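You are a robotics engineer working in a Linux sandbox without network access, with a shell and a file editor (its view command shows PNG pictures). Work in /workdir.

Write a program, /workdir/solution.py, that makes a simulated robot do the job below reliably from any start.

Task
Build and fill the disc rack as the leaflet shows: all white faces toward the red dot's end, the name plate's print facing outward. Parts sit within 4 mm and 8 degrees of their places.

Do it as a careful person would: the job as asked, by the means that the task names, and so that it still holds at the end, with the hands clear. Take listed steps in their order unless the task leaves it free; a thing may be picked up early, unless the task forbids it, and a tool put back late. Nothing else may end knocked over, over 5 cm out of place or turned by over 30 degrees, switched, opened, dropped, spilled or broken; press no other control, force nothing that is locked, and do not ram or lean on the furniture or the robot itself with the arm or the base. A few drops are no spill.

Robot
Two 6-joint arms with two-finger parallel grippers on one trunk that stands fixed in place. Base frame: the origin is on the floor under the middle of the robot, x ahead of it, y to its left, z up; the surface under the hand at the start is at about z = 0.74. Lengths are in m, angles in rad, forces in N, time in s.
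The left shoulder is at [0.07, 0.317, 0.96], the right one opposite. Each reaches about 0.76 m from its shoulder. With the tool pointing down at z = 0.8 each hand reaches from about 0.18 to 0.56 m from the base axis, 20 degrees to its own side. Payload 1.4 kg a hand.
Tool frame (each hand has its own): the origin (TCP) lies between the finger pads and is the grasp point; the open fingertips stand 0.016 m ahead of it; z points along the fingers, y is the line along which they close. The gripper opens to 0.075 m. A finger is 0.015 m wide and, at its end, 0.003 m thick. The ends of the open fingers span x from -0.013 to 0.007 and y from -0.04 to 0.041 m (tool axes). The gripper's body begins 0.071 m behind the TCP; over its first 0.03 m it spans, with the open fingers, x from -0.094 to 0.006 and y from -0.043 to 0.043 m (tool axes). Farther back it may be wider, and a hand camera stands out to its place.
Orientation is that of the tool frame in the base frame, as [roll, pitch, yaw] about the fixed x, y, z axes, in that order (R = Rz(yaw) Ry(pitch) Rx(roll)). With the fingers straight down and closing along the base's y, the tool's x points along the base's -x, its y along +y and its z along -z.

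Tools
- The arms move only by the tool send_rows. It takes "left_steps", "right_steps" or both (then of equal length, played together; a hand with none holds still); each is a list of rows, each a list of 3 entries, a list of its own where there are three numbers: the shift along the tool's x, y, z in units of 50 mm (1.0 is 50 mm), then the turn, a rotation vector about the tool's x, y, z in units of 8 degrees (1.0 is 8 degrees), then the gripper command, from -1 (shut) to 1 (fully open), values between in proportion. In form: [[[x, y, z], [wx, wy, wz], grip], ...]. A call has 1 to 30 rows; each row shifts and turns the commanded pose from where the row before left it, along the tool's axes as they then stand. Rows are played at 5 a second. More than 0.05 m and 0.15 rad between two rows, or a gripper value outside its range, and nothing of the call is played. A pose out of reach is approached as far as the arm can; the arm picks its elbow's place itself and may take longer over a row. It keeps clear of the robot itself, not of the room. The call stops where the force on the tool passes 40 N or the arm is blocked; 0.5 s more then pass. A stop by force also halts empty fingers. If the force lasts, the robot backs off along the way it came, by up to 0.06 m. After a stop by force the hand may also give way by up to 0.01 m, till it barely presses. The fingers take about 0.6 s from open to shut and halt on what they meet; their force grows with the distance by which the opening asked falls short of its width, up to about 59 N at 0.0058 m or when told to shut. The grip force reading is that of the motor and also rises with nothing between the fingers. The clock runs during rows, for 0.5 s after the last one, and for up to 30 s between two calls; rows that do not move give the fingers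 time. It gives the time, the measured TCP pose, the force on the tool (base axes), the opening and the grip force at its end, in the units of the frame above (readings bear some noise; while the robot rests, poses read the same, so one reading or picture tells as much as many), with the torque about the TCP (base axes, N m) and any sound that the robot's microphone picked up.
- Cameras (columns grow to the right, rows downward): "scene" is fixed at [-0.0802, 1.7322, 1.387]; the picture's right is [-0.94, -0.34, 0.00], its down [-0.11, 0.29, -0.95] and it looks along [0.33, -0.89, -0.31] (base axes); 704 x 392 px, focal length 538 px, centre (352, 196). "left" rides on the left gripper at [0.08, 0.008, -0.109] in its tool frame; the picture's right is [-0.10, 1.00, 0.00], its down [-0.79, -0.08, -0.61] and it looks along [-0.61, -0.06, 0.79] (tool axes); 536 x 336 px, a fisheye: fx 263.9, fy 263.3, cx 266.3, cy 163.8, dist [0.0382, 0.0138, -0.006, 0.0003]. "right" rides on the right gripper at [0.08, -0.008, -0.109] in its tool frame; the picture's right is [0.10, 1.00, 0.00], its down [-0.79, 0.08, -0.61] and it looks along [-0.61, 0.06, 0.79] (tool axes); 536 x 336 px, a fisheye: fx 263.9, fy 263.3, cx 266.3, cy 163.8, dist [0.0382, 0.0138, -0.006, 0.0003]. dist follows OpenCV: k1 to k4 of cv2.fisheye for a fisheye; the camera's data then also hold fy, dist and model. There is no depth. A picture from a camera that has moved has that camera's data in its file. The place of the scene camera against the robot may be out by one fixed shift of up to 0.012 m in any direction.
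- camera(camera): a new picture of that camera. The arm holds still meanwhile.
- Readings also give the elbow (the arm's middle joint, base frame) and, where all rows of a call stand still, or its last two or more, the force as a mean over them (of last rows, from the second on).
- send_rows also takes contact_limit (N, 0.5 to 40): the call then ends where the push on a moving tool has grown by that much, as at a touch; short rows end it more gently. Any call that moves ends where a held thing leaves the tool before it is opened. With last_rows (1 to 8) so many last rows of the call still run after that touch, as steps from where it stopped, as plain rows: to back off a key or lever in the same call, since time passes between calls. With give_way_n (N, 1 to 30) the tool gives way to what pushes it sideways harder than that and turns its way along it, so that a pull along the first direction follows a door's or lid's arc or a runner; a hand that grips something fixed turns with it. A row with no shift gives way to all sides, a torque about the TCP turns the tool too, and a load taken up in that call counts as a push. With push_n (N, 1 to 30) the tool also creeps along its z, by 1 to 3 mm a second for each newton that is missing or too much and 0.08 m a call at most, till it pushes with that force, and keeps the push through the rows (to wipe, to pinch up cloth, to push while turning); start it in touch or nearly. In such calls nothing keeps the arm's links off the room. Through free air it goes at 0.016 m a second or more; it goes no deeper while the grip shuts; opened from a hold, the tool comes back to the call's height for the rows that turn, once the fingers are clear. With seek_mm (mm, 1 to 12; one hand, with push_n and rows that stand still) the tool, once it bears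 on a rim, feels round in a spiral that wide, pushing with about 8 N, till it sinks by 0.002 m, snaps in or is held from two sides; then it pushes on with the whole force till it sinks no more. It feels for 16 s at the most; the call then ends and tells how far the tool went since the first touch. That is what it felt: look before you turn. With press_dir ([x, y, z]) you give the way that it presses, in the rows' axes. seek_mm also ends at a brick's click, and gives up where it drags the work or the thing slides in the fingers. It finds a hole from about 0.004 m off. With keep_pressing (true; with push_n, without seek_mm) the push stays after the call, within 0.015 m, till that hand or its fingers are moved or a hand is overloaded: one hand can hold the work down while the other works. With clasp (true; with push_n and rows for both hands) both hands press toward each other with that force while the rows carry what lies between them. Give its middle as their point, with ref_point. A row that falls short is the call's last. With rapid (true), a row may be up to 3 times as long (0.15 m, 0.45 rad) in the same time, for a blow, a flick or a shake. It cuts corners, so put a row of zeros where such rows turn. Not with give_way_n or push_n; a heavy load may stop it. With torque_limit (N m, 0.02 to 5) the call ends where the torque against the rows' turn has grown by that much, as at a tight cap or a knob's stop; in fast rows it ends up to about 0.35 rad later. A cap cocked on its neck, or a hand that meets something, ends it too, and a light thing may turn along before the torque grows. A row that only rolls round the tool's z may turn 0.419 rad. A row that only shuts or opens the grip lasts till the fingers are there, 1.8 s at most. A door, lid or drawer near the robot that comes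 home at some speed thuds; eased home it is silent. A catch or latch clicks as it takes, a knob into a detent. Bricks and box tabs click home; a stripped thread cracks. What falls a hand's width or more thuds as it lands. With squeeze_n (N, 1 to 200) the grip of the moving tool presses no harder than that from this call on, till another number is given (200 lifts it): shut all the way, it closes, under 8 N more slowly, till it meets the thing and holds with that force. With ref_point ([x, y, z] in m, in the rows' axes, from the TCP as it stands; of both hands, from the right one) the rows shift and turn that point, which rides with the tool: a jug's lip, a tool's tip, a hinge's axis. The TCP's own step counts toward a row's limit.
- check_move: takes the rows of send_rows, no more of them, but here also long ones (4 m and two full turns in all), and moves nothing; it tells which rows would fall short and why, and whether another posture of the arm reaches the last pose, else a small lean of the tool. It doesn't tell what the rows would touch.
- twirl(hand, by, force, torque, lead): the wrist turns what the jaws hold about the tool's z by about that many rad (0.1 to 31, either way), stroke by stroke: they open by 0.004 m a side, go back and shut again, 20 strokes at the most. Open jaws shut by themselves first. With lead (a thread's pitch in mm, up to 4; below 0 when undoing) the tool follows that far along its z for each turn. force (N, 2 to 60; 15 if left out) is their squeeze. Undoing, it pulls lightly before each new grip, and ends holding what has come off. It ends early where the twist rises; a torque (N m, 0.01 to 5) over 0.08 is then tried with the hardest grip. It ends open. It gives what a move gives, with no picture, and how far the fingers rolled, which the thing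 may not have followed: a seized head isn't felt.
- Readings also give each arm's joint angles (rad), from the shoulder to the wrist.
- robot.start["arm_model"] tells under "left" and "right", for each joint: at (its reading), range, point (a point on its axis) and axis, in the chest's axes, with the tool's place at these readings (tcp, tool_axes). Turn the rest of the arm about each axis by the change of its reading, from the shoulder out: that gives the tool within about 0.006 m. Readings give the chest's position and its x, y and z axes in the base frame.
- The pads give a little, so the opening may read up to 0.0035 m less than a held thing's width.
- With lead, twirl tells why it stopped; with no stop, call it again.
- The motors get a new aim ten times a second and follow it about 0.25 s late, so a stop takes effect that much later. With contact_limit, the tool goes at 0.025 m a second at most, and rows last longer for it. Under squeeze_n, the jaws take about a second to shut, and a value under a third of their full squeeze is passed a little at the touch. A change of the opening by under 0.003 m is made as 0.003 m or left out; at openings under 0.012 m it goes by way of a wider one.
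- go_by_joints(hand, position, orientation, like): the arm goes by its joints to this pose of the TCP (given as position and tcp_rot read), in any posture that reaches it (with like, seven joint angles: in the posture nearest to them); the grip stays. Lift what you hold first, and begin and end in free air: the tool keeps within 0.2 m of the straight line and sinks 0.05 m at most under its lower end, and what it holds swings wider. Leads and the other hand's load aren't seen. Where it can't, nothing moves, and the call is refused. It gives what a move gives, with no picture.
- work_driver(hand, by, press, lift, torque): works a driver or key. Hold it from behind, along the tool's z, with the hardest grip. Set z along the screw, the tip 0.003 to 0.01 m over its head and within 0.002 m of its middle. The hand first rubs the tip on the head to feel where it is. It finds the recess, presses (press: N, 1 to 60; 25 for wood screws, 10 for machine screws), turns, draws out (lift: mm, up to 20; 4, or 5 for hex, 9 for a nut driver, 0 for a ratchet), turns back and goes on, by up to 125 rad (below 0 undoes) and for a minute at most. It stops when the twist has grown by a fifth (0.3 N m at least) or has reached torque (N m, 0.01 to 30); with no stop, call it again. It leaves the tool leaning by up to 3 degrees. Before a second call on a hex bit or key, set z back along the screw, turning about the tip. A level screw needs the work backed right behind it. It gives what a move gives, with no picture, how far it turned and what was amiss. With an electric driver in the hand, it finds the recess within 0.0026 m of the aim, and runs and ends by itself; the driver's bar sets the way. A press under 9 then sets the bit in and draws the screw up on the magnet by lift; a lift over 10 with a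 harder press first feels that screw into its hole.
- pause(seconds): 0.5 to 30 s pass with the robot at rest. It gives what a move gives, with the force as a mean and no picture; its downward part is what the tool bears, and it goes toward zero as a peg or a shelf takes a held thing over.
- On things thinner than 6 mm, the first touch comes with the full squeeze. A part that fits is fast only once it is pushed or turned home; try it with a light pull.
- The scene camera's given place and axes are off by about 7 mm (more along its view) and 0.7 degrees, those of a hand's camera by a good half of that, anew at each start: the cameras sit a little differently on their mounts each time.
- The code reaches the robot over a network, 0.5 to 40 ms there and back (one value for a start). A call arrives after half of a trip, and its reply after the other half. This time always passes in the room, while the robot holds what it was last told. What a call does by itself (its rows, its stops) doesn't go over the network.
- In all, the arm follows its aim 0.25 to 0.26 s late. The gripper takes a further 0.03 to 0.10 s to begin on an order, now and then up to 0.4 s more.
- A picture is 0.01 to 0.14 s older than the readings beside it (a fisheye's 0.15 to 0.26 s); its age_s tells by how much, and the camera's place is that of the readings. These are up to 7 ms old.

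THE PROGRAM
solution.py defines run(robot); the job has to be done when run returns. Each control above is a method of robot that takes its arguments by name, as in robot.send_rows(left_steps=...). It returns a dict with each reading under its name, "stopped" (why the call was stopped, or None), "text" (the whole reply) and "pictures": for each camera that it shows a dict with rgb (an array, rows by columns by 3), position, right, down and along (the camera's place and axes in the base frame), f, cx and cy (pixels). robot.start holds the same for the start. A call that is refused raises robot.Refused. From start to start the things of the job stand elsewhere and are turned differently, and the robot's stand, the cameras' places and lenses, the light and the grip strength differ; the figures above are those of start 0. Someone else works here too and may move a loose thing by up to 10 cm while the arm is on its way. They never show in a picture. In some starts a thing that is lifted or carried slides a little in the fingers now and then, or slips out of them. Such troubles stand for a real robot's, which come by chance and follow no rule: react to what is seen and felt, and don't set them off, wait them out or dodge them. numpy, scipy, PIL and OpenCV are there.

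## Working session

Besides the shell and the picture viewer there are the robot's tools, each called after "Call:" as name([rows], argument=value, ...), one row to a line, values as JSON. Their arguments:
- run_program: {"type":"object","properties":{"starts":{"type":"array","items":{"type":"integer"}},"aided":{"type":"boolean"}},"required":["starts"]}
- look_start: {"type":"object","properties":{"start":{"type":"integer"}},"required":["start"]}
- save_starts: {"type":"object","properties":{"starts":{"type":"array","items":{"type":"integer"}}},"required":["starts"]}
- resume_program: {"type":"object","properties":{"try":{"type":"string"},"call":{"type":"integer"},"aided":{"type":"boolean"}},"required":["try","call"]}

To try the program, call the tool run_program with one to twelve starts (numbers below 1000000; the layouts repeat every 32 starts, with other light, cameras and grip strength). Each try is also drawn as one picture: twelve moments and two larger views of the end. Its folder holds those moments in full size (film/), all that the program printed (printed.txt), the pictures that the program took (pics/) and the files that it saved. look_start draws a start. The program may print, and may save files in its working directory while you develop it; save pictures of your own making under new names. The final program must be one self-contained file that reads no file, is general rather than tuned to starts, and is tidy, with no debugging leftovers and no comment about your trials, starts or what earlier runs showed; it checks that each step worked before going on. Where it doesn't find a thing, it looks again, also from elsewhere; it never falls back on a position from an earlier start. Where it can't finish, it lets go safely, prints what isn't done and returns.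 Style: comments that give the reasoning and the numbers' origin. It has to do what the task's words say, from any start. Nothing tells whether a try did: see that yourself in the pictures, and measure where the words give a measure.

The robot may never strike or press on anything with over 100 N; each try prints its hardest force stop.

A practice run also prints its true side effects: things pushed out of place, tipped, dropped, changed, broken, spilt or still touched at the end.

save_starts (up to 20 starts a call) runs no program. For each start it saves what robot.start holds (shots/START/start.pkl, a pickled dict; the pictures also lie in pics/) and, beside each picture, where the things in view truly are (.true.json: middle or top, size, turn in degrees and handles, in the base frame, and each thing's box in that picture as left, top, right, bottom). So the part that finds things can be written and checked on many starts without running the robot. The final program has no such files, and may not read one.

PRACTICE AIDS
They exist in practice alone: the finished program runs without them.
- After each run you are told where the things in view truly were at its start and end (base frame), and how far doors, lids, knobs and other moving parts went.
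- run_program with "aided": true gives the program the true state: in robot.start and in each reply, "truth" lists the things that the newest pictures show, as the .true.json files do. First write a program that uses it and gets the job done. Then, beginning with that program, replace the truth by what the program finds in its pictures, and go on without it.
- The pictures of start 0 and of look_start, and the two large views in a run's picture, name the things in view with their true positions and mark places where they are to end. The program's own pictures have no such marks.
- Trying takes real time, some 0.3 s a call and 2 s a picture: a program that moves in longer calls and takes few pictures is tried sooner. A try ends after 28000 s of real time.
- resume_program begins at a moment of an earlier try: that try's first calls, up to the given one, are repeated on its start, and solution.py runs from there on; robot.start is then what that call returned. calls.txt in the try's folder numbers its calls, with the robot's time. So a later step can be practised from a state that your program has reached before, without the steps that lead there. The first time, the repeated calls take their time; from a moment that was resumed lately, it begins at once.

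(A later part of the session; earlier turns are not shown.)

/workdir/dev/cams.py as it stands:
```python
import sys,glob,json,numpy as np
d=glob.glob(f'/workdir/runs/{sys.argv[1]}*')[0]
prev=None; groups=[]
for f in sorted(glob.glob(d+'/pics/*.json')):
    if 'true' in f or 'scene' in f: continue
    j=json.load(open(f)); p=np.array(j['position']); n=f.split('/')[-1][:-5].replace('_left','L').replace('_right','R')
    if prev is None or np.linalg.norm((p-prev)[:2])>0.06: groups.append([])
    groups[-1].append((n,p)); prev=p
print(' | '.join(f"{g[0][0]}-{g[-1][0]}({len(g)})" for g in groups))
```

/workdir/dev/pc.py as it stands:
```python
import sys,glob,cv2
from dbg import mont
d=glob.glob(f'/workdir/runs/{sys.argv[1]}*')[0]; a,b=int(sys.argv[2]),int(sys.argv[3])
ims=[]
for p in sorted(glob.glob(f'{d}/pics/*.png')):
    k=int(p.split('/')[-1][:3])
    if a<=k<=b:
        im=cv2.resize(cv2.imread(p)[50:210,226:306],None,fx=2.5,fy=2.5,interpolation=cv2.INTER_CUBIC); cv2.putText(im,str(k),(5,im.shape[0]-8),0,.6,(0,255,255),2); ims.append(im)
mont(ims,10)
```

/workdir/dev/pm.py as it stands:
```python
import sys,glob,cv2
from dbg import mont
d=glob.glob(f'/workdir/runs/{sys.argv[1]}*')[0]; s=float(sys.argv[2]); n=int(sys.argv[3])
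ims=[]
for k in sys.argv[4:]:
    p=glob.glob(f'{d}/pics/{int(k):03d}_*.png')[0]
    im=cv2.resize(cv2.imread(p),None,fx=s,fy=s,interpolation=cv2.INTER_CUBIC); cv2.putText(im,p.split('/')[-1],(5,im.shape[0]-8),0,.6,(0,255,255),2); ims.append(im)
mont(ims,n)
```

Call:
run_program(starts=[530,534,535,536,537,538,539,540,541,542,543])

```text
start 530: the program ran to its end; ended at 1146 s after 810 calls; force stops 0; side effects: none; picture: runs/045_start530/film.png
truly, at the start (base frame, m): rack plinth middle [0.625, -0.082, 0.761], turned 46.0 degrees; rack rail middle [0.445, -0.042, 0.764], turned -136.0 degrees; divider middle [0.6, 0.188, 0.767], turned -136.0 degrees; divider middle [0.574, 0.163, 0.767], turned -136.0 degrees; divider middle [0.548, 0.138, 0.767], turned -136.0 degrees; divider middle [0.522, 0.113, 0.767], turned -136.0 degrees; divider middle [0.646, 0.14, 0.767], turned -136.0 degrees; divider middle [0.62, 0.115, 0.767], turned -136.0 degrees; divider middle [0.594, 0.09, 0.767], turned -136.0 degrees; name plate middle [0.644, 0.064, 0.761], turned -136.0 degrees; show disc middle [0.286, -0.388, 0.745], turned -125.0 degrees; show disc middle [0.247, -0.232, 0.745], turned -151.0 degrees; show disc middle [0.261, -0.029, 0.745], turned 28.0 degrees; show disc middle [0.436, -0.153, 0.745], turned -134.0 degrees; show disc middle [0.354, -0.343, 0.745], turned -159.0 degrees; show disc middle [0.514, -0.416, 0.745], turned -131.0 degrees
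truly, at the end (base frame, m): rack plinth middle [0.402, -0.03, 0.761], turned 46.0 degrees; rack rail middle [0.388, -0.018, 0.792], turned -134.0 degrees; divider middle [0.348, -0.06, 0.795], turned -134.0 degrees; divider middle [0.362, -0.046, 0.795], turned -134.0 degrees; divider middle [0.375, -0.032, 0.795], turned -133.0 degrees; divider middle [0.388, -0.018, 0.795], turned -134.0 degrees; divider middle [0.402, -0.004, 0.795], turned -134.0 degrees; divider middle [0.415, 0.01, 0.795], turned -134.0 degrees; divider middle [0.429, 0.025, 0.795], turned -134.0 degrees; name plate middle [0.432, -0.06, 0.774], turned 46.0 degrees; show disc middle [0.408, 0.004, 0.809], turned 136.0 degrees; show disc middle [0.368, -0.038, 0.809], turned 137.0 degrees; show disc middle [0.341, -0.066, 0.809], turned 136.0 degrees; show disc middle [0.355, -0.052, 0.809], turned -44.0 degrees; show disc middle [0.422, 0.018, 0.809], turned -43.0 degrees; show disc middle [0.436, 0.032, 0.809], turned 136.0 degrees

start 534: the program ran to its end; ended at 883 s after 719 calls; force stops 0; side effects: none; picture: runs/045_start534/film.png
truly, at the start (base frame, m): rack plinth middle [0.428, 0.256, 0.761], turned -95.0 degrees; rack rail middle [0.253, 0.38, 0.764], turned -119.0 degrees; divider middle [0.399, 0.584, 0.767], turned -92.0 degrees; divider middle [0.398, 0.548, 0.767], turned -92.0 degrees; divider middle [0.396, 0.512, 0.767], turned -92.0 degrees; divider middle [0.395, 0.476, 0.767], turned -92.0 degrees; divider middle [0.465, 0.582, 0.767], turned -92.0 degrees; divider middle [0.464, 0.546, 0.767], turned -92.0 degrees; divider middle [0.462, 0.51, 0.767], turned -92.0 degrees; name plate middle [0.517, 0.526, 0.761], turned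 -92.0 degrees; show disc middle [0.309, 0.111, 0.745], turned 73.0 degrees; show disc middle [0.196, 0.014, 0.745], turned -112.0 degrees; show disc middle [0.487, -0.092, 0.745], turned -3.0 degrees; show disc middle [0.389, 0.072, 0.745], turned -86.0 degrees; show disc middle [0.296, -0.007, 0.745], turned -58.0 degrees; show disc middle [0.316, 0.213, 0.745], turned -158.0 degrees
truly, at the end (base frame, m): rack plinth middle [0.428, 0.256, 0.761], turned -95.0 degrees; rack rail middle [0.446, 0.255, 0.792], turned -95.0 degrees; divider middle [0.442, 0.216, 0.795], turned -95.0 degrees; divider middle [0.441, 0.196, 0.795], turned -95.0 degrees; name plate middle [0.386, 0.259, 0.774], turned -95.0 degrees; show disc middle [0.448, 0.283, 0.809], turned 175.0 degrees; show disc middle [0.452, 0.323, 0.809], turned -5.0 degrees; show disc middle [0.442, 0.205, 0.809], turned -5.0 degrees; show disc middle [0.445, 0.244, 0.809], turned 175.0 degrees; show disc middle [0.45, 0.304, 0.809], turned 175.0 degrees; show disc middle [0.447, 0.265, 0.809], turned 175.0 degrees; show disc middle [0.443, 0.226, 0.809], turned 175.0 degrees; show disc middle [0.44, 0.186, 0.809], turned -5.0 degrees; slotted block middle [0.449, 0.528, 0.748], turned -92.0 degrees; leaflet middle [0.691, 0.237, 0.873], turned -90.0 degrees

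start 535: the program ran to its end; ended at 837 s after 653 calls; force stops 0; side effects: none; picture: runs/045_start535/film.png
truly, at the start (base frame, m): rack plinth middle [0.506, 0.253, 0.761], turned -89.0 degrees; rack rail middle [0.354, 0.304, 0.764], turned 102.0 degrees; divider middle [0.474, 0.63, 0.767], turned -118.0 degrees; divider middle [0.457, 0.598, 0.767], turned -118.0 degrees; divider middle [0.44, 0.566, 0.767], turned -118.0 degrees; divider middle [0.423, 0.535, 0.767], turned -118.0 degrees; divider middle [0.532, 0.598, 0.767], turned -118.0 degrees; divider middle [0.515, 0.566, 0.767], turned -118.0 degrees; divider middle [0.498, 0.535, 0.767], turned -118.0 degrees; name plate middle [0.554, 0.525, 0.761], turned -118.0 degrees; show disc middle [0.256, 0.203, 0.745], turned -55.0 degrees; show disc middle [0.278, 0.017, 0.745], turned -116.0 degrees; show disc middle [0.359, -0.12, 0.745], turned 97.0 degrees; show disc middle [0.39, 0.126, 0.745], turned -85.0 degrees; show disc middle [0.454, -0.02, 0.745], turned -92.0 degrees; show disc middle [0.558, -0.008, 0.745], turned 22.0 degrees
truly, at the end (base frame, m): rack plinth middle [0.506, 0.253, 0.761], turned -89.0 degrees; rack rail middle [0.523, 0.253, 0.792], turned 91.0 degrees; divider middle [0.524, 0.214, 0.795], turned -89.0 degrees; divider middle [0.524, 0.194, 0.795], turned -89.0 degrees; name plate middle [0.464, 0.253, 0.774], turned -89.0 degrees; show disc middle [0.524, 0.281, 0.809], turned 1.0 degrees; show disc middle [0.522, 0.321, 0.809], turned 1.0 degrees; show disc middle [0.523, 0.262, 0.809], turned -179.0 degrees; show disc middle [0.524, 0.244, 0.809], turned -179.0 degrees; show disc middle [0.524, 0.224, 0.809], turned -179.0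 degrees; show disc middle [0.524, 0.184, 0.809], turned -179.0 degrees; show disc middle [0.524, 0.204, 0.809], turned -179.0 degrees; show disc middle [0.522, 0.302, 0.809], turned -179.0 degrees; slotted block middle [0.494, 0.557, 0.748], turned -118.0 degrees

start 536: the program ran to its end; ended at 863 s after 671 calls; force stops 0; side effects: none; picture: runs/045_start536/film.png
truly, at the start (base frame, m): rack plinth middle [0.469, 0.174, 0.761], turned 85.0 degrees; rack rail middle [0.319, 0.182, 0.764], turned 75.0 degrees; divider middle [0.391, 0.485, 0.767], turned -92.0 degrees; divider middle [0.39, 0.449, 0.767], turned -92.0 degrees; divider middle [0.389, 0.413, 0.767], turned -92.0 degrees; divider middle [0.387, 0.377, 0.767], turned -92.0 degrees; divider middle [0.457, 0.483, 0.767], turned -92.0 degrees; divider middle [0.456, 0.447, 0.767], turned -92.0 degrees; divider middle [0.455, 0.411, 0.767], turned -92.0 degrees; name plate middle [0.509, 0.427, 0.761], turned -92.0 degrees; show disc middle [0.274, -0.057, 0.745], turned -132.0 degrees; show disc middle [0.328, -0.165, 0.745], turned -60.0 degrees; show disc middle [0.621, -0.272, 0.745], turned -174.0 degrees; show disc middle [0.427, -0.057, 0.745], turned -76.0 degrees; show disc middle [0.462, -0.191, 0.745], turned -90.0 degrees; show disc middle [0.604, -0.196, 0.745], turned 91.0 degrees
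truly, at the end (base frame, m): rack plinth middle [0.469, 0.174, 0.761], turned 85.0 degrees; rack rail middle [0.45, 0.176, 0.792], turned 85.0 degrees; divider middle [0.449, 0.157, 0.795], turned -95.0 degrees; divider middle [0.45, 0.176, 0.795], turned -95.0 degrees; divider middle [0.452, 0.195, 0.795], turned -95.0 degrees; divider middle [0.454, 0.215, 0.795], turned -95.0 degrees; divider middle [0.455, 0.234, 0.795], turned -95.0 degrees; name plate middle [0.511, 0.171, 0.774], turned 85.0 degrees; show disc middle [0.445, 0.108, 0.809], turned -5.0 degrees; show disc middle [0.446, 0.127, 0.809], turned -5.0 degrees; show disc middle [0.456, 0.243, 0.809], turned 175.0 degrees; show disc middle [0.45, 0.167, 0.809], turned -5.0 degrees; show disc middle [0.452, 0.186, 0.809], turned -5.0 degrees; show disc middle [0.455, 0.225, 0.809], turned -4.0 degrees; show disc middle [0.453, 0.204, 0.809], turned -5.0 degrees; show disc middle [0.448, 0.148, 0.809], turned -5.0 degrees

start 537: the program ran to its end; ended at 1063 s after 823 calls; force stops 0; side effects: none; picture: runs/045_start537/film.png
truly, at the start (base frame, m): rack plinth middle [0.385, 0.206, 0.761], turned -90.0 degrees; rack rail middle [0.241, 0.262, 0.764], turned 70.0 degrees; divider middle [0.35, 0.604, 0.767], turned -111.0 degrees; divider middle [0.337, 0.571, 0.767], turned -111.0 degrees; divider middle [0.325, 0.537, 0.767], turned -111.0 degrees; divider middle [0.312, 0.503, 0.767], turned -111.0 degrees; divider middle [0.412, 0.581, 0.767], turned -111.0 degrees; divider middle [0.399, 0.547, 0.767], turned -111.0 degrees; divider middle [0.386, 0.514, 0.767], turned -111.0 degrees; name plate middle [0.443, 0.511, 0.761], turned -111.0 degrees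; show disc middle [0.204, -0.136, 0.745], turned 173.0 degrees; show disc middle [0.302, -0.102, 0.745], turned -89.0 degrees; show disc middle [0.242, 0.098, 0.745], turned 111.0 degrees; show disc middle [0.366, 0.011, 0.745], turned -86.0 degrees; show disc middle [0.295, 0.019, 0.745], turned -95.0 degrees; show disc middle [0.396, -0.106, 0.745], turned -116.0 degrees
truly, at the end (base frame, m): rack plinth middle [0.433, 0.204, 0.761], turned -90.0 degrees; rack rail middle [0.451, 0.204, 0.792], turned 90.0 degrees; divider middle [0.451, 0.223, 0.795], turned -90.0 degrees; divider middle [0.451, 0.204, 0.795], turned -90.0 degrees; divider middle [0.45, 0.184, 0.795], turned -90.0 degrees; divider middle [0.45, 0.165, 0.795], turned -90.0 degrees; divider middle [0.451, 0.146, 0.795], turned -90.0 degrees; name plate middle [0.391, 0.205, 0.774], turned -90.0 degrees; show disc middle [0.45, 0.272, 0.809], turned -180.0 degrees; show disc middle [0.451, 0.213, 0.809], turned 180.0 degrees; show disc middle [0.45, 0.253, 0.809], turned 180.0 degrees; show disc middle [0.451, 0.175, 0.809], turned 180.0 degrees; show disc middle [0.45, 0.234, 0.809], turned 180.0 degrees; show disc middle [0.45, 0.156, 0.809], turned 0.0 degrees; show disc middle [0.45, 0.195, 0.809], turned 180.0 degrees; show disc middle [0.45, 0.135, 0.809], turned 180.0 degrees
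Trying again, as no free place is known for the rail.

start 538: the program ran to its end; ended at 1004 s after 829 calls; force stops 0; side effects: none; picture: runs/045_start538/film.png
truly, at the start (base frame, m): rack plinth middle [0.451, 0.318, 0.761], turned -99.0 degrees; rack rail middle [0.268, 0.249, 0.764], turned -80.0 degrees; divider middle [0.426, 0.686, 0.767], turned -125.0 degrees; divider middle [0.406, 0.657, 0.767], turned -125.0 degrees; divider middle [0.385, 0.627, 0.767], turned -125.0 degrees; divider middle [0.365, 0.597, 0.767], turned -125.0 degrees; divider middle [0.48, 0.648, 0.767], turned -125.0 degrees; divider middle [0.46, 0.619, 0.767], turned -125.0 degrees; divider middle [0.439, 0.589, 0.767], turned -125.0 degrees; name plate middle [0.494, 0.573, 0.761], turned -125.0 degrees; show disc middle [0.338, -0.055, 0.745], turned 174.0 degrees; show disc middle [0.254, 0.057, 0.745], turned -92.0 degrees; show disc middle [0.534, -0.002, 0.745], turned -12.0 degrees; show disc middle [0.407, 0.126, 0.745], turned -82.0 degrees; show disc middle [0.423, 0.038, 0.745], turned -103.0 degrees; show disc middle [0.424, -0.061, 0.745], turned -151.0 degrees
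truly, at the end (base frame, m): rack plinth middle [0.451, 0.318, 0.761], turned -99.0 degrees; rack rail middle [0.468, 0.314, 0.792], turned -99.0 degrees; divider middle [0.459, 0.257, 0.795], turned 81.0 degrees; divider middle [0.462, 0.276, 0.795], turned -99.0 degrees; name plate middle [0.409, 0.324, 0.774], turned -99.0 degrees; show disc middle [0.476, 0.363, 0.809], turned 171.0 degrees; show disc middle [0.478, 0.382, 0.809], turned -9.0 degrees; show disc middle [0.46, 0.267, 0.809], turned -9.0 degrees; show disc middle [0.469, 0.324, 0.809], turned 171.0 degrees; show disc middle [0.473, 0.344, 0.809], turned 171.0 degrees; show disc middle [0.466, 0.305, 0.809], turned -9.0 degrees; show disc middle [0.463, 0.286, 0.809], turned 171.0 degrees; show disc middle [0.458, 0.247, 0.809], turned 171.0 degrees; slotted block middle [0.438, 0.612, 0.748], turned -125.0 degrees
Trying again, as no free place is known for the rail.
Trying again, as the divider no. 6 does not go in.

start 539: the program ran to its end; ended at 804 s after 632 calls; force stops 0; side effects: none; picture: runs/045_start539/film.png
truly, at the start (base frame, m): rack plinth middle [0.553, 0.226, 0.761], turned -106.0 degrees; rack rail middle [0.41, 0.193, 0.764], turned -84.0 degrees; divider middle [0.418, 0.621, 0.767], turned -127.0 degrees; divider middle [0.397, 0.593, 0.767], turned -127.0 degrees; divider middle [0.375, 0.564, 0.767], turned -127.0 degrees; divider middle [0.353, 0.535, 0.767], turned -127.0 degrees; divider middle [0.471, 0.582, 0.767], turned -127.0 degrees; divider middle [0.449, 0.553, 0.767], turned -127.0 degrees; divider middle [0.428, 0.524, 0.767], turned -127.0 degrees; name plate middle [0.482, 0.506, 0.761], turned -127.0 degrees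; show disc middle [0.486, -0.155, 0.745], turned 69.0 degrees; show disc middle [0.374, -0.091, 0.745], turned -71.0 degrees; show disc middle [0.298, 0.191, 0.745], turned 22.0 degrees; show disc middle [0.469, 0.009, 0.745], turned -99.0 degrees; show disc middle [0.452, -0.084, 0.745], turned -90.0 degrees; show disc middle [0.566, -0.19, 0.745], turned -152.0 degrees
truly, at the end (base frame, m): rack plinth middle [0.523, 0.232, 0.761], turned -106.0 degrees; rack rail middle [0.54, 0.227, 0.792], turned -106.0 degrees; divider middle [0.54, 0.227, 0.795], turned -106.0 degrees; divider middle [0.535, 0.209, 0.795], turned -106.0 degrees; divider middle [0.529, 0.19, 0.795], turned -106.0 degrees; divider middle [0.523, 0.171, 0.795], turned -106.0 degrees; name plate middle [0.483, 0.244, 0.774], turned -106.0 degrees; show disc middle [0.533, 0.199, 0.809], turned 163.0 degrees; show disc middle [0.548, 0.255, 0.809], turned 163.0 degrees; show disc middle [0.554, 0.274, 0.809], turned -17.0 degrees; show disc middle [0.538, 0.217, 0.809], turned 164.0 degrees; show disc middle [0.543, 0.236, 0.809], turned 165.0 degrees; show disc middle [0.526, 0.181, 0.809], turned -17.0 degrees; show disc middle [0.521, 0.162, 0.809], turned 164.0 degrees; show disc middle [0.559, 0.293, 0.809], turned -17.0 degrees; slotted block middle [0.428, 0.547, 0.748], turned -127.0 degrees

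start 540: the program ran to its end; ended at 4484 s after 2524 calls; force stops 0; side effects: none; picture: runs/045_start540/film.png
truly, at the start (base frame, m): rack plinth middle [0.494, -0.138, 0.761], turned -87.0 degrees; rack rail middle [0.288, -0.332, 0.764], turned 146.0 degrees; divider middle [0.427, 0.203, 0.767], turned -102.0 degrees; divider middle [0.419, 0.168, 0.767], turned -102.0 degrees; divider middle [0.412, 0.133, 0.767], turned -102.0 degrees; divider middle [0.404, 0.098, 0.767], turned -102.0 degrees; divider middle [0.491, 0.19, 0.767], turned -102.0 degrees; divider middle [0.484, 0.154, 0.767], turned -102.0 degrees; divider middle [0.476, 0.119, 0.767], turned -102.0 degrees; name plate middle [0.533, 0.126, 0.761], turned -102.0 degrees; show disc middle [0.263, -0.082, 0.745], turned 85.0 degrees; show disc middle [0.336, -0.457, 0.745], turned -80.0 degrees; show disc middle [0.287, -0.536, 0.745], turned 11.0 degrees; show disc middle [0.44, -0.358, 0.745], turned -94.0 degrees; show disc middle [0.438, -0.459, 0.745], turned -95.0 degrees; show disc middle [0.553, -0.504, 0.745], turned -3.0 degrees
truly, at the end (base frame, m): rack plinth middle [0.494, -0.138, 0.761], turned -87.0 degrees; rack rail middle [0.512, -0.137, 0.792], turned 93.0 degrees; divider middle [0.509, -0.079, 0.795], turned -88.0 degrees; divider middle [0.51, -0.098, 0.795], turned -87.0 degrees; divider middle [0.511, -0.118, 0.795], turned -87.0 degrees; divider middle [0.512, -0.137, 0.795], turned -88.0 degrees; divider middle [0.513, -0.157, 0.795], turned -87.0 degrees; divider middle [0.514, -0.176, 0.795], turned -87.0 degrees; divider middle [0.363, 0.0, 0.761], turned 134.0 degrees; name plate middle [0.533, 0.126, 0.761], turned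 -102.0 degrees; show disc middle [0.263, -0.082, 0.745], turned 85.0 degrees; show disc middle [0.336, -0.457, 0.745], turned -80.0 degrees; show disc middle [0.287, -0.536, 0.745], turned 11.0 degrees; show disc middle [0.44, -0.358, 0.745], turned -94.0 degrees; show disc middle [0.438, -0.459, 0.745], turned -95.0 degrees; show disc middle [0.553, -0.504, 0.745], turned -3.0 degrees
Trying again, as the divider no. 7 does not go in.
Trying again, as the divider no. 7 is not where it was.
Trying again, as no picture shows the divider no. 7.
Trying again, as no picture shows the divider no. 7.
Trying again, as no picture shows the divider no. 7.
Trying again, as no picture shows the divider no. 7.
Trying again, as no picture shows the divider no. 7.
Trying again, as no picture shows the divider no. 7.
Trying again, as no picture shows the divider no. 7.
Trying again, as no picture shows the divider no. 7.
Trying again, as the divider no. 7 is not where it was.
Trying again, as no picture shows the divider no. 7.
Trying again, as no picture shows the divider no. 7.
Trying again, as no picture shows the divider no. 7.
Trying again, as no picture shows the divider no. 7.
Trying again, as no picture shows the divider no. 7.
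Trying again, as no picture shows the divider no. 7.
Trying again, as no picture shows the divider no. 7.
Trying again, as no picture shows the divider no. 7.
Giving up, as no picture shows the divider no. 7.
Not put in: divider no. 7, disc no. 1, disc no. 2, disc no. 3, disc no. 4, disc no. 5, disc no. 6, disc no. 7, disc no. 8, name plate.

start 541: the program ran to its end; ended at 905 s after 749 calls; force stops 0; side effects: none; picture: runs/045_start541/film.png
truly, at the start (base frame, m): rack plinth middle [0.604, 0.311, 0.761], turned -102.0 degrees; rack rail middle [0.398, 0.23, 0.764], turned -64.0 degrees; divider middle [0.397, 0.626, 0.767], turned -94.0 degrees; divider middle [0.395, 0.59, 0.767], turned -94.0 degrees; divider middle [0.393, 0.555, 0.767], turned -94.0 degrees; divider middle [0.39, 0.519, 0.767], turned -94.0 degrees; divider middle [0.463, 0.622, 0.767], turned -94.0 degrees; divider middle [0.461, 0.586, 0.767], turned -94.0 degrees; divider middle [0.459, 0.55, 0.767], turned -94.0 degrees; name plate middle [0.514, 0.565, 0.761], turned -94.0 degrees; show disc middle [0.477, 0.424, 0.745], turned -161.0 degrees; show disc middle [0.462, -0.023, 0.745], turned -80.0 degrees; show disc middle [0.421, 0.044, 0.745], turned -175.0 degrees; show disc middle [0.544, 0.082, 0.745], turned -100.0 degrees; show disc middle [0.562, 0.0, 0.745], turned -123.0 degrees; show disc middle [0.638, -0.095, 0.745], turned 45.0 degrees
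truly, at the end (base frame, m): rack plinth middle [0.524, 0.307, 0.761], turned -102.0 degrees; rack rail middle [0.541, 0.302, 0.792], turned -102.0 degrees; divider middle [0.533, 0.265, 0.795], turned -102.0 degrees; divider middle [0.529, 0.245, 0.795], turned -102.0 degrees; name plate middle [0.483, 0.316, 0.774], turned -102.0 degrees; show disc middle [0.555, 0.369, 0.809], turned 168.0 degrees; show disc middle [0.543, 0.313, 0.809], turned 168.0 degrees; show disc middle [0.551, 0.35, 0.809], turned 168.0 degrees; show disc middle [0.54, 0.293, 0.809], turned 168.0 degrees; show disc middle [0.535, 0.275, 0.809], turned 167.0 degrees; show disc middle [0.531, 0.256, 0.809], turned 168.0 degrees; show disc middle [0.527, 0.235, 0.809], turned 168.0 degrees; show disc middle [0.547, 0.331, 0.809], turned -12.0 degrees; slotted block middle [0.446, 0.569, 0.748], turned -94.0 degrees

start 542: the program ran to its end; ended at 986 s after 772 calls; force stops 0; side effects: none; picture: runs/045_start542/film.png
truly, at the start (base frame, m): rack plinth middle [0.563, 0.311, 0.761], turned -97.0 degrees; rack rail middle [0.448, 0.294, 0.764], turned -91.0 degrees; divider middle [0.385, 0.607, 0.767], turned -90.0 degrees; divider middle [0.385, 0.571, 0.767], turned -90.0 degrees; divider middle [0.385, 0.535, 0.767], turned -90.0 degrees; divider middle [0.385, 0.499, 0.767], turned -90.0 degrees; divider middle [0.451, 0.607, 0.767], turned -90.0 degrees; divider middle [0.451, 0.571, 0.767], turned -90.0 degrees; divider middle [0.451, 0.535, 0.767], turned -90.0 degrees; name plate middle [0.505, 0.553, 0.761], turned -90.0 degrees; show disc middle [0.353, 0.221, 0.745], turned -78.0 degrees; show disc middle [0.4, 0.053, 0.745], turned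 -58.0 degrees; show disc middle [0.42, -0.148, 0.745], turned 62.0 degrees; show disc middle [0.525, 0.091, 0.745], turned -73.0 degrees; show disc middle [0.479, -0.015, 0.745], turned -77.0 degrees; show disc middle [0.573, -0.05, 0.745], turned 122.0 degrees
truly, at the end (base frame, m): rack plinth middle [0.532, 0.315, 0.761], turned -97.0 degrees; rack rail middle [0.549, 0.313, 0.792], turned -97.0 degrees; divider middle [0.547, 0.294, 0.795], turned -97.0 degrees; divider middle [0.545, 0.274, 0.795], turned -97.0 degrees; divider middle [0.542, 0.255, 0.795], turned -97.0 degrees; name plate middle [0.49, 0.321, 0.774], turned -97.0 degrees; show disc middle [0.553, 0.343, 0.809], turned -7.0 degrees; show disc middle [0.555, 0.362, 0.809], turned 173.0 degrees; show disc middle [0.55, 0.323, 0.809], turned 173.0 degrees; show disc middle [0.546, 0.284, 0.809], turned 173.0 degrees; show disc middle [0.548, 0.303, 0.809], turned 173.0 degrees; show disc middle [0.543, 0.264, 0.809], turned 173.0 degrees; show disc middle [0.54, 0.245, 0.809], turned 173.0 degrees; show disc middle [0.558, 0.381, 0.809], turned -7.0 degrees; slotted block middle [0.437, 0.553, 0.748], turned -90.0 degrees

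start 543: the program ran to its end; ended at 941 s after 753 calls; force stops 0; side effects: none; picture: runs/045_start543/film.png
truly, at the start (base frame, m): rack plinth middle [0.553, 0.172, 0.761], turned -83.0 degrees; rack rail middle [0.356, 0.26, 0.764], turned -71.0 degrees; divider middle [0.541, 0.521, 0.767], turned -112.0 degrees; divider middle [0.528, 0.488, 0.767], turned -112.0 degrees; divider middle [0.514, 0.454, 0.767], turned -112.0 degrees; divider middle [0.501, 0.421, 0.767], turned -112.0 degrees; divider middle [0.603, 0.496, 0.767], turned -112.0 degrees; divider middle [0.589, 0.463, 0.767], turned -112.0 degrees; divider middle [0.576, 0.43, 0.767], turned -112.0 degrees; name plate middle [0.633, 0.426, 0.761], turned -112.0 degrees; show disc middle [0.348, -0.171, 0.745], turned 154.0 degrees; show disc middle [0.447, -0.17, 0.745], turned -74.0 degrees; show disc middle [0.342, 0.045, 0.745], turned 171.0 degrees; show disc middle [0.504, -0.021, 0.745], turned -76.0 degrees; show disc middle [0.519, -0.2, 0.745], turned -118.0 degrees; show disc middle [0.431, -0.026, 0.745], turned -89.0 degrees
truly, at the end (base frame, m): rack plinth middle [0.496, 0.164, 0.761], turned -83.0 degrees; rack rail middle [0.514, 0.166, 0.792], turned -83.0 degrees; divider middle [0.507, 0.225, 0.795], turned -83.0 degrees; divider middle [0.509, 0.205, 0.795], turned -83.0 degrees; divider middle [0.512, 0.186, 0.795], turned -83.0 degrees; divider middle [0.514, 0.166, 0.795], turned -83.0 degrees; divider middle [0.516, 0.147, 0.795], turned -83.0 degrees; divider middle [0.518, 0.128, 0.795], turned -83.0 degrees; name plate middle [0.455, 0.159, 0.774], turned -83.0 degrees; show disc middle [0.509, 0.215, 0.809], turned -173.0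 degrees; show disc middle [0.513, 0.176, 0.809], turned -173.0 degrees; show disc middle [0.505, 0.235, 0.809], turned -173.0 degrees; show disc middle [0.516, 0.157, 0.809], turned -173.0 degrees; show disc middle [0.517, 0.138, 0.809], turned -173.0 degrees; show disc middle [0.51, 0.196, 0.809], turned 6.0 degrees; show disc middle [0.519, 0.118, 0.809], turned -173.0 degrees
```

```bash
cd /workdir/dev && python3 cams.py 045_start540 | cut -c1-900; echo; python3 cams.py 045_start538 | cut -c1-700; cat ../src/45_parts.py; sed -n 140,330p ../src/40_vision.py
```

```text
000L-000L(1) | 000R-000R(1) | 005L-005L(1) | 010R-010R(1) | 014R-014R(1) | 019L-019L(1) | 024R-024R(1) | 029L-029L(1) | 034R-034R(1) | 039L-039L(1) | 043L-043L(1) | 048R-048R(1) | 052R-052R(1) | 057R-065R(4) | 072R-085R(5) | 090L-095L(3) | 1002R-1002R(1) | 1006L-1006L(1) | 1009L-1009L(1) | 1012L-1012L(1) | 1016R-1016R(1) | 1019R-1019R(1) | 1022R-1022R(1) | 1025R-1025R(1) | 1028R-1028R(1) | 102L-102L(1) | 1031R-1031R(1) | 1034R-1034R(1) | 1037R-1037R(1) | 1042L-1042L(1) | 1046R-1046R(1) | 1050L-1050L(1) | 1054R-1057R(2) | 1060R-1060R(1) | 1064L-1064L(1) | 1067L-1067L(1) | 106R-1071R(2) | 1075L-1075L(1) | 1079R-1079R(1) | 1082R-1082R(1) | 1087L-1087L(1) | 108R-108R(1) | 1090L-1090L(1) | 1094R-1094R(1) | 1098L-1098L(1) | 1101L-1101L(1) | 1105R-1105R(1) | 1108R-1108R(1) | 110R-110R(1) | 1112L-1112L(1) | 1116R-1116R(1) | 1120L-1120L(1) | 1123L-1123L(1) | 1127R-1127R(1) | 112R-112R(1) | 1130R-

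000L-000L(1) | 000R-000R(1) | 005L-005L(1) | 010R-010R(1) | 015L-021L(3) | 028L-028L(1) | 033R-033R(1) | 037R-037R(1) | 042L-042L(1) | 052L-060L(4) | 067L-083L(6) | 088L-097L(4) | 104L-133L(12) | 138L-146L(4) | 153L-166L(6) | 170L-177L(4) | 184L-208L(10) | 212L-216L(3) | 222L-245L(9) | 248L-255L(4) | 262L-285L(9) | 290L-294L(3) | 300L-386L(33) | 397L-401L(3) | 407L-444L(16) | 448L-456L(4) | 462L-476L(6) | 480R-484R(3) | 490R-490R(1) | 494L-502L(4) | 509L-521L(5) | 525R-536R(4) | 539L-545L(3) | 552L-565L(6) | 570R-574R(3) | 580R-580R(1) | 583L-590L(4) | 598L-609L(5) | 613R-621R(5) | 628R-628R(1) | 631L-637L(3) | 644L-656L(5) | 660R-670R(4) | 673L-678L(3) | 686L-697L(5) | 701R-709R(5) | 715R-7
# ---------------------------------------------------------------------------------------------
# The parts and the ways to hold them. Costs are in units of a radian of awkward posture.
# ---------------------------------------------------------------------------------------------

# The places in the plinth's frame, as the leaflet shows them: the rail on the pegs, and the name
# plate 9 mm deep in its slot with the print outward.
RAIL_SEAT = shift(0, 18 * MM, 28 * MM)
PLATE_SEAT = shift(0, -42 * MM, 34 * MM) @ turn(-Z * np.pi / 2)
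# The places in the rail's frame. The half turn brings a disc's white face (+x) round to the red
# dot's end (-x).
DIVIDER_SEATS = [shift(x * MM, 0, 27 * MM) for x in POCKETS]
DISC_SEATS = [shift(x * MM, 0, 41 * MM) @ turn(Z * np.pi) for x in GAPS]


class Grip:
    """The tool's pose in the part's frame, the part's width between the pads, and the opening
    with which the fingers come."""

    def __init__(self, tool, width, opening, cost):
        self.tool, self.width, self.opening, self.cost = tool, width, opening, cost


PITCHES = np.arange(-25, 51, 5) * DEG


def top_grips(size, bite, aside=0.0, pitches=PITCHES, cost=0.0):
    """By the faces, from the edge that is to be on top."""
    tip = Y * aside + Z * (size[2] / 2 - bite)
    return [Grip(hand_at(tip, yaw, pitch), size[0], size[0] + 19 * MM, cost + abs(pitch - 5 * DEG))
            for yaw in (-np.pi / 2, np.pi / 2) for pitch in pitches]


def edge_grips(size, ahead, back):
    """Across a part that lies on either face, this far back from its middle, with the lower corner
    of the fingertips 1 mm over the bench. The hand points along ahead and down, and so leaves the
    part ahead of it free for the other hand."""
    width = abs(np.cross(X, ahead)) @ size
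    return [Grip(pose(np.c_[ahead, np.cross(up, ahead), up], -up * size[0] / 2)
                 @ hand_at((-back, 0, (1 + 4.5 * np.sin(pitch)) * MM), 0, pitch),
                 width, width + 20 * MM, abs(pitch - 20 * DEG))
            for up in (X, -X) for pitch in np.arange(15, 46, 5) * DEG]


def rakes():
    """The ways to push a part along z, from a frame on its rear rim: the shut fingertips stand
    7 mm behind it, and come over the part or from a side. With the wrist rolled the camera is out
    of the way, so the hand can lie flatter and reaches 7 cm farther than in a grip."""
    angles = np.array(list(product(range(-75, 76, 25), (20, 35, 45, 55, 62), (0, -90, 90)))) * DEG
    return [Grip(turn(-Y * np.pi / 2) @ hand_at(-7 * MM * X, np.pi + yaw, pitch)
                 @ shift(*FINGERTIP) @ turn(Z * roll) @ shift(*-FINGERTIP),
                 0, 0, abs(pitch - 30 * DEG) + 0.3 * abs(yaw))
            for yaw, pitch, roll in angles]


class Part(Body):
    """A thing that is to be put in. Its symmetries are the turns that leave it as it is.
    While it is held, grip tells how, and gripped is its true pose in the hand.

    The holder's slots have 2.3 mm of play at a depth of 10 mm. So a hand that is short of reach
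    may lean by 12 degrees and tip the part that stands there, at a cost for each degree."""

    def __init__(self, belief, name, shape, symmetries, grips, lean_cost=0.0):
        super().__init__(belief, name, shape)
        self.symmetries, self.grips = symmetries, grips
        leans = (0, -6, 6, -12, 12) if lean_cost else (0,)
        self.leans = {lean: abs(lean) * lean_cost for lean in leans}
        self.grip = self.gripped = None


def make_rail(belief):
    """The fingers go into the two pockets beside the middle one, so they close along the rail and
    the camera sees both pegs. The more upright the hand, the farther back its heel must stay.
    Where only one end is in reach, its end stop serves to fetch the rail."""
    grips = []
    for pitch in PITCHES[2:]:
        tip = X * max(-8, 8 * (pitch / (22 * DEG) - 1)) + Z * (10 if pitch >= 0 else 13)
        tool = turn(Z * np.pi / 2) @ hand_at(tip * MM, 0, pitch)
        grips.append(Grip(tool, 30 * MM, 34 * MM, abs(pitch - 12 * DEG)))
    for stop in top_grips(np.array([8.6, 30, 2 * 47.6]) * MM, 16 * MM, cost=2):
        grips.append(Grip(shift(79 * MM) @ stop.tool, stop.width, stop.opening, stop.cost))
    return Part(belief, "rail", Rail(), [shift(), turn(Z * np.pi)], grips)


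def make_divider(belief, number):
    """From a pitch of 40 degrees on, the camera is nearly level with the pockets' mouths."""
    shape = Slab((8, 30, 42), bevel=0.7)
    grips = (top_grips(shape.size, 13 * MM, pitches=PITCHES[:-3])
             + top_grips(shape.size, 13 * MM, pitches=PITCHES[-3:], cost=0.6)
             + edge_grips(shape.size, Z, 8 * MM))
    half_turns = [turn(axis * np.pi) for axis in (X, Y, Z)]
    return Part(belief, f"divider no. {number}", shape, [shift(), *half_turns], grips, 1 / 4)


def make_disc(belief, number):
    """A seated disc stands only 15 mm over the dividers; a slanting hand has to bite less deep."""
    grips = (top_grips(Disc.size, 13 * MM, pitches=[0])
             + top_grips(Disc.size, 9 * MM, pitches=[0], cost=0.5) + edge_grips(Disc.size, Z, 0))
    spins = [turn(X * spin * DEG) for spin in range(0, 360, 10)]
    return Part(belief, f"disc no. {number}", Disc(), spins, grips)


def make_plate(belief):
    """The grips near the ends leave room for the other hand."""
    shape = Plate()
    grips = top_grips(shape.size, 11 * MM)
    for end in (-1, 1):
        grips += top_grips(shape.size, 11 * MM, end * 25 * MM, cost=0.3)
        grips += edge_grips(shape.size, Y * end, 28 * MM)
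    return Part(belief, "name plate", shape, [shift()], grips, 1 / 12)


                noise = chance.normal(size=(30, *best.shape)) * np.minimum(spread / sizes, 0.7)
                best = best_of(np.vstack([best, *(best + noise)]))
            given.append(best[0])
            yield best[0] @ modes

    def refine(self, bodies, prior, root, step):
        """An iterated Kalman update of the prior, begun at this step. Gives the bodies' support."""
        for radius in (4, 3, 2, 2):
            self.belief.restore(prior, root @ step)
            samples = self.samples(bodies)
            if samples.weights.sum() < 5:
                return 0.0
            offsets, clarity = self.nearest_edges(samples, radius)
            effect = np.einsum("ni,nij->nj", samples.normals, samples.motion) @ root
            wanted = offsets + effect @ step
            # An edge is found to half a pixel. The models' own errors don't average out,
            # so a picture counts as 100 samples at most.
            trust = clarity * samples.weights * min(1, 100 / samples.weights.sum()) / 0.5 ** 2
            for _ in range(4):
                weights = trust / (1 + ((wanted - effect @ step) / (0.3 * radius)) ** 2)
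                information = np.eye(len(step)) + effect.T @ (effect * weights[:, None])
                step = np.linalg.solve(information, effect.T @ (weights * wanted))
        self.belief.restore(prior, root @ step)
        self.belief.covariance = root @ np.linalg.solve(information, root.T)
        return self.support(bodies)

    def fit(self, bodies, need=0.5, reach=30, tries=1):
        """Correct the belief so that the bodies' edges lie on those of the picture. Gives their
        support; under need, nothing changes and it gives 0. A shadow's rim can outdo the true edge
        beside it, so a match under two thirds may be followed by more tries."""
        prior, samples = self.belief.save(), self.samples(bodies)
        if samples.weights.sum() < 5:
            return 0.0
        values, vectors = np.linalg.eigh(self.belief.covariance)
        root = (vectors * np.sqrt(abs(values)))[:, values > 1e-14]
        best, outcome = 0.0, prior
        for step in islice(self.rough_steps(samples, root, reach), tries):
            support = self.refine(bodies, prior, root, step)
            if support >= max(need, best + 0.05):
                best, outcome = support, self.belief.save()
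            if support > 2 / 3:
                break
        self.belief.restore(outcome)
        return best

    def chart(self):
        """Note where the bench is bare, so that nothing is put down on a thing or past its edge."""
        shown = self.shows(BENCH, within=0.55)
        tint = tints(self.colours(BENCH), shown)
        self.belief.bare[shown] = np.maximum(tint["grey"], tint["red"])[shown] < 0.5
        self.belief.floor[shown] = tint["grey"][shown] >= 0.5

    def sightings(self, shape):
        """Level poses where a plan view of the picture has the shape's pattern, best first."""
        cell, cells = 2.5 * MM, 400
        corner = self.camera.world()[:2, 3] - cell * cells / 2
        plan = np.dstack([*(np.mgrid[:cells, :cells] * cell + corner[:, None, None]),
                          np.full((cells, cells), TABLE)])
        for body in self.belief.bodies():
            if body.shape.deck:
                covered = body.shape.gaps(apply(inverse(body.world()), plan)) < 1 * MM
                plan[covered, 2] += body.shape.deck * MM
        tops = plan + Z * shape.height * MM
        shown = self.shows(tops, shape.sight * MM)
        tint = np.float32((tints(self.colours(tops), shown)[shape.tint] - 0.5) * shown)
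        merits = []
        for yaw in shape.yaws:
            half = int(length(shape.outside).max() * MM / cell) + 8
            pattern = np.zeros((2 * half + 1, 2 * half + 1), np.float32)
            for points, sign in ((shape.inside, 1), (shape.outside, -1)):
                spots = (points @ turn(Z * yaw * DEG)[:2, :2].T * MM / cell).round().astype(int)
                np.add.at(pattern, tuple(spots.T + half), sign / len(points))
            merits.append(cv2.filter2D(tint, -1, pattern, borderType=cv2.BORDER_CONSTANT))
        merit, yaws = np.max(merits, 0), np.argmax(merits, 0)
        found = []
        while len(found) < shape.rivals and merit.max() > shape.likeness:
            spot = np.unravel_index(merit.argmax(), merit.shape)
            found.append(shift(*plan[spot]) @ turn(Z * shape.yaws[yaws[spot]] * DEG))
            merit[length(plan - plan[spot]) < shape.spacing * MM] = 0
        return found

    def tone(self, body, points_mm, rank=0.5):
        """The median log colour (or another quantile) of a body at those of these points that
        show; NaN if none does."""
        points = apply(body.world(), np.array(points_mm) * MM)
        points = points[self.shows(points)]
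        if not len(points):
            return np.full(3, np.nan)
        return np.log(np.quantile(self.colours(points[None])[0], rank, axis=0) + 8)

    def wooden(self, body, points_mm):
        """Of those of these points around a body that show, the share that has a warm colour."""
        points = apply(body.world(), np.array(points_mm) * MM)
        shown = self.shows(points)
        return (warm(self.colours(points[None])[0]) & shown).sum() / max(shown.sum(), 1)

    def ink(self, plate):
        """How much darker than its margin the band of print is, on the face that the camera sees
        (NaN at a grazing angle), and whether that is the face believed to bear the print."""
        toward = unit(apply(inverse(plate.world()), self.camera.world()[:3, 3]))[0]
        ink, blank = (self.tone(plate, np.insert(band, 0, 2 * np.sign(toward), 1), rank=0.25)[0]
                      for band in (Plate.ink, Plate.blank))
        return blank - ink if abs(toward) > 0.2 else np.nan, toward > 0

    def confirms(self, body):
        """A thing can't be where another one is. And edges hardly tell which way round the
        plinth, a disc or the name plate lies, but colours do."""
        if self.belief.gaps(body.world()[None, :3, 3], body.family())[0] < 0:
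            return False
        if isinstance(body.shape, Plinth):
            dot, around = (self.tone(body, RED_DOT + radius * spokes(8)) for radius in (3, 13))
            red, green, _ = dot - around
            return red - green > 0.3
        if isinstance(body.shape, Leaflet):
            # The wall has a straight foot too, but no ends; so has the holder, but it is dark.
            paper, *borders = (np.insert(points, 2, height, 1) for points, height
                               in zip([Leaflet.inside, *Leaflet.borders], (30, 0, 0, 0)))
            return (all(self.wooden(body, border) > 0.6 for border in borders)
                    and (self.tone(body, paper) - self.tone(body, borders[0])).mean() > -0.4)
        if isinstance(body.shape, Disc):
            return self.confirms_disc(body)
        return not isinstance(body.shape, Slab) or self.confirms_slab(body)

    def confirms_disc(self, disc):
        if disc.parent:  # in the rack only its rim shows, half white and half black
            white, black = (np.roll(22.3 * spokes(48), 1, 1) + x * X for x in (2.5, -2.5))
            return (self.wooden(disc, white) < 0.5
                    and (self.tone(disc, white) - self.tone(disc, black)).mean() > 0.3)
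        # A face is plain, bluer than wood, and has wood around it, unlike the discs printed
        # on the leaflet. Half a circle could be the end of a round bar.
        up, ring = np.sign(disc.world()[2, 0]), np.roll(spokes(16), 1, 1)
        face = np.vstack([7 * ring, 14 * ring]) + 5 * up * X
        contrast = self.tone(disc, face, rank=0.5 - 0.35 * up) - self.tone(disc, 38 * ring)
        return ((contrast.mean() + 0.15) * up > 0 and contrast[2] > contrast[0]
                and self.wooden(disc, 38 * ring) > 0.6
                and self.frames(apply(disc.world(), 22 * MM * ring)).all())

    def confirms_slab(self, slab):
        frame = slab.world()
        if slab.parent is None:  # the holder has corners too, but it is grey
            top = np.sign(frame[2, 0]) * slab.shape.height / 2
            if self.wooden(slab, np.insert(patch(span(0, 16), span(0, 16)), 0, top, 1)) < 0.5:
                return False
        if not isinstance(slab.shape, Plate):
            return True
        # A plate that falls tips over its long edge, so its ends keep their sides.
        same_ends = slab.parent or slab.last_seen is None or frame[:, 1] @ slab.last_seen[:, 1] > 0
        ink, printed = self.ink(slab)
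        return same_ends and not (ink < 0.25 if printed else ink > 0.25)

    def recognise(self, body, places, sockets=()):
        """Fit the body at each of these places, in every stance, and in each of these sockets.
        Keep the best fit, if it is good enough. At first nothing lies on top of another thing;
        there a corner of the dark holder could pass for a disc."""
        if body.last_seen is None:
            places = [place for place in places if place[2, 3] < TABLE + 1 * MM]
        before = self.belief.save()
        best, outcome = 0.0, (None, before)
        for parent, state in [(None, place @ stance) for place in places
                              for stance in body.shape.stances] + list(sockets):
            if parent:
                body.put(parent, state, doubt(0.4, 1))
            else:
                body.put(None, state, doubt(3, 4) * body.fallen)  # it may have landed on something
                body.may_have_slid(40, 10)
            support = self.fit(body.family(), need=body.shape.proof, reach=12)
            if support > best and self.confirms(body):
                best, outcome = support, (parent, self.belief.save())
            self.belief.restore(before)
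        body.parent = outcome[0]
        self.belief.restore(outcome[1])
        return best


def warm(colours):
    """Wood has a log ratio of red to blue of about 0.5; paper and paint stay under 0.15."""
    return np.log((colours[..., 0] + 8) / (colours[..., 2] + 8)) > 0.25


def tints(colours, shown):
    """How far (0 to 1) each cell of a plan view has each tint. Colours are taken against the
    bench's, which is the commonest warm one, so the light and the camera's cast drop out."""
    logs = np.log(colours + 8)
    wood = shown & warm(colours)
    logs = logs - (np.median(logs[wood], 0) if wood.any() else 0)
    bright = logs.mean(2)

    def ramp(values, low, high):
        return np.clip((values - low) / (high - low), 0, 1)

    slopes = np.dstack(np.gradient(logs @ CONTRASTS, axis=(0, 1)))
```

```bash
cd /workdir/dev && sed -i "s/for f in sorted(glob.glob(d+'\/pics\/\*.json')):/for f in sorted(glob.glob(d+'\/pics\/*.json'),key=lambda f:int(f.split('\/')[-1].split('_')[0])):/" cams.py && sed -i "s/k=int(p.split('\/')\[-1\]\[:3\])/k=int(p.split('\/')[-1].split('_')[0])/" pc.py && python3 cams.py 045_start540 | cut -c200-900; grep -n "class Slab" -A48 ../src/20_shapes.py; grep -n "class Body" -A75 ../src/30_belief.py
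```

```text
-065R(4) | 072R-085R(5) | 090L-095L(3) | 102L-102L(1) | 106R-114R(5) | 123R-149R(11) | 154L-159L(3) | 166L-166L(1) | 169R-176R(4) | 184R-198R(6) | 202R-207R(3) | 214R-244R(12) | 248R-257R(5) | 263R-280R(7) | 285L-289L(3) | 295L-295L(1) | 299R-304R(3) | 311R-335R(10) | 340L-347L(4) | 353L-353L(1) | 357R-361R(3) | 368R-381R(6) | 385L-400L(5) | 403R-408R(3) | 416R-498R(34) | 508R-511R(2) | 516L-516L(1) | 520R-520R(1) | 524L-524L(1) | 529R-532R(2) | 535R-535R(1) | 539L-539L(1) | 542L-542L(1) | 546R-546R(1) | 551L-551L(1) | 555R-555R(1) | 558R-558R(1) | 562L-562L(1) | 565L-565L(1) | 570R-570R(1) | 574L-574L(1) | 577L-577L(1) | 581R-581R(1) | 584R-584R(1) | 589L-589L(1) | 593R-593R(1) | 597L-597L(1
204:class Slab(Shape):
205-    """A divider or the name plate: origin in the middle, x through its thickness, z up as it is
206-    to stand. Bevels make it look smaller than it is."""
207-    tint, yaws = "edge", range(0, 180, 10)
208-    likeness, rivals, spacing, sight, proof = 0.15, 10, 15, 450, 0.7
209-
210-    def __init__(self, size, bevel):
211-        self.size = np.array(size) * MM
212-        self.solids = [box(*(span(0, s - bevel) for s in size))]
213-        # Seen edge-on in the hand, only the short edges tell its height, so they are repeated.
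214-        edges = box_edges(*(span(0, s - bevel) for s in size))
215-        self.outline = np.repeat(edges, np.where(edges[:, 3], round(24 / size[0]), 1), axis=0)
216-        self.height, self.stances = size[0], lying(self.size)[:1]
217-        self.inside, *beside = (
218-            rectangle(span(0, size[2] + more), span(0, size[1] + more), 0)[:, :2] / MM
219-            for more in (0, 24, -12))
220-        self.outside = np.vstack(beside)
221-
222-
223-class Plate(Slab):
224-    """The print is on the face toward +x. It fills a band 60 mm long and 10 mm high."""
225-    ink, blank = (patch(span(0, 60), zs) for zs in ((-4, 2), (10, 12)))
226-
227-    def __init__(self):
228-        super().__init__((4, 80, 30), bevel=0.3)
229-        self.stances = [turn(Z * yaw) @ stance for yaw in (0, np.pi) for stance in lying(self.size)]
230-
231-
232-class Disc(Shape):
233-    """Origin in the middle; the half toward +x is white, the other one black."""
234-    size = np.array([10, 44, 44]) * MM
235-    solids = [Solid(np.vstack([np.roll(21.8 * spokes(36) + Z * z, 1, 1) for z in (-4.8, 4.8)]))]
236-    tint, height, yaws = "grey", 7, [0]
237-    inside = np.vstack([r * spokes(2 * r)[:, :2] for r in range(3, 20, 2)])
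238-    outside = np.vstack([r * spokes(2 * r)[:, :2] for r in range(28, 37, 2)])
239-    stances = lying(size)
240-    rivals, sight = 12, 500
241-
242-    def edges(self, eye):
243-        """Worked out with the disc's axis as z, and then turned round to x. Where half of the
244-        flank looks narrower than 1.5 pixels, its seam and its far rim merge into one edge."""
245-        def flank_wider(rim, pixels):
246-            toward = eye - rim[:, :3]
247-            outward = (toward * rim[:, 6:]).sum(1)
248-            return outward * 5 * MM * FOCUS > pixels * length(toward) * abs(toward[:, 2])
249-
250-        eye = np.roll(eye, -1)
251-        rims = []
252-        for facing in (-1, 1):
67:class Body:
68-    """A rigid thing. Its state is its pose in its parent (an arm, a body, or None for the room),
69-    or None while it is lost. Its sockets are the places (parent and pose) in which it may sit."""
70-
71-    def __init__(self, belief, name, shape):
72-        self.name, self.shape = name, shape
73-        self.parent = self.state = self.last_seen = None
74-        self.sockets, self.fallen = [], False
75-        belief.enrol(self, 6)
76-
77-    def put(self, parent, state, deviations=0.0):
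78-        self.parent, self.state = parent, state
79-        self.belief.loosen(self.slots, deviations, kept=0.0)
80-
81-    def lose(self):
82-        self.last_seen = self.world()
83-        self.put(None, None)
84-
85-    def loosen(self, deviations):
86-        self.belief.loosen(self.slots, deviations)
87-
88-    def may_have_slid(self, shift_mm, turn_degrees):
89-        """Add doubt in the ways in which a thing on the bench can move. A disc has no turn."""
90-        up = abs(self.world()[2, :3])
91-        turn_degrees *= not isinstance(self.shape, Disc)
92-        self.loosen(doubt(shift_mm * (1 - up), turn_degrees * up))
93-
94-    def correct(self, step):
95-        self.state = self.state @ shift(*step[:3]) @ turn(step[3:])
96-
97-    def known(self):
98-        return self.state is not None and (not isinstance(self.parent, Body) or self.parent.known())
99-
100-    def loose(self):
101-        return self.known() and self.parent is None
102-
103-    def world(self):
104-        return self.state if self.parent is None else self.parent.world() @ self.state
105-
106-    def twists(self):
107-        """How each slot of the belief moves the body: speed at the base's origin, then spin."""
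108-        axes, origin = np.hsplit(self.world()[:3], [3])
109-        twists = self.parent.twists() if self.parent else np.zeros((6, len(self.belief.covariance)))
110-        twists[:, self.slots] = np.block([[axes, np.cross(origin, axes, axis=0)], [0 * axes, axes]])
111-        return twists
112-
113-    def root(self):
114-        """The thing on the bench in which the body sits, or the body itself."""
115-        return self.parent.root() if isinstance(self.parent, Body) else self
116-
117-    def family(self):
118-        """The body with all that sits in it."""
119-        return [self] + [member for child in self.belief.bodies() if child.parent is self
120-                         for member in child.family()]
121-
122-
```

```bash
cd /workdir/dev && python3 pm.py 045_start540 1.2 3 416 508 511 516 520 524 && cp ../v/m.png ../v/m2.png && python3 pc.py 045_start540 417 466
```

```text
(no output)
```

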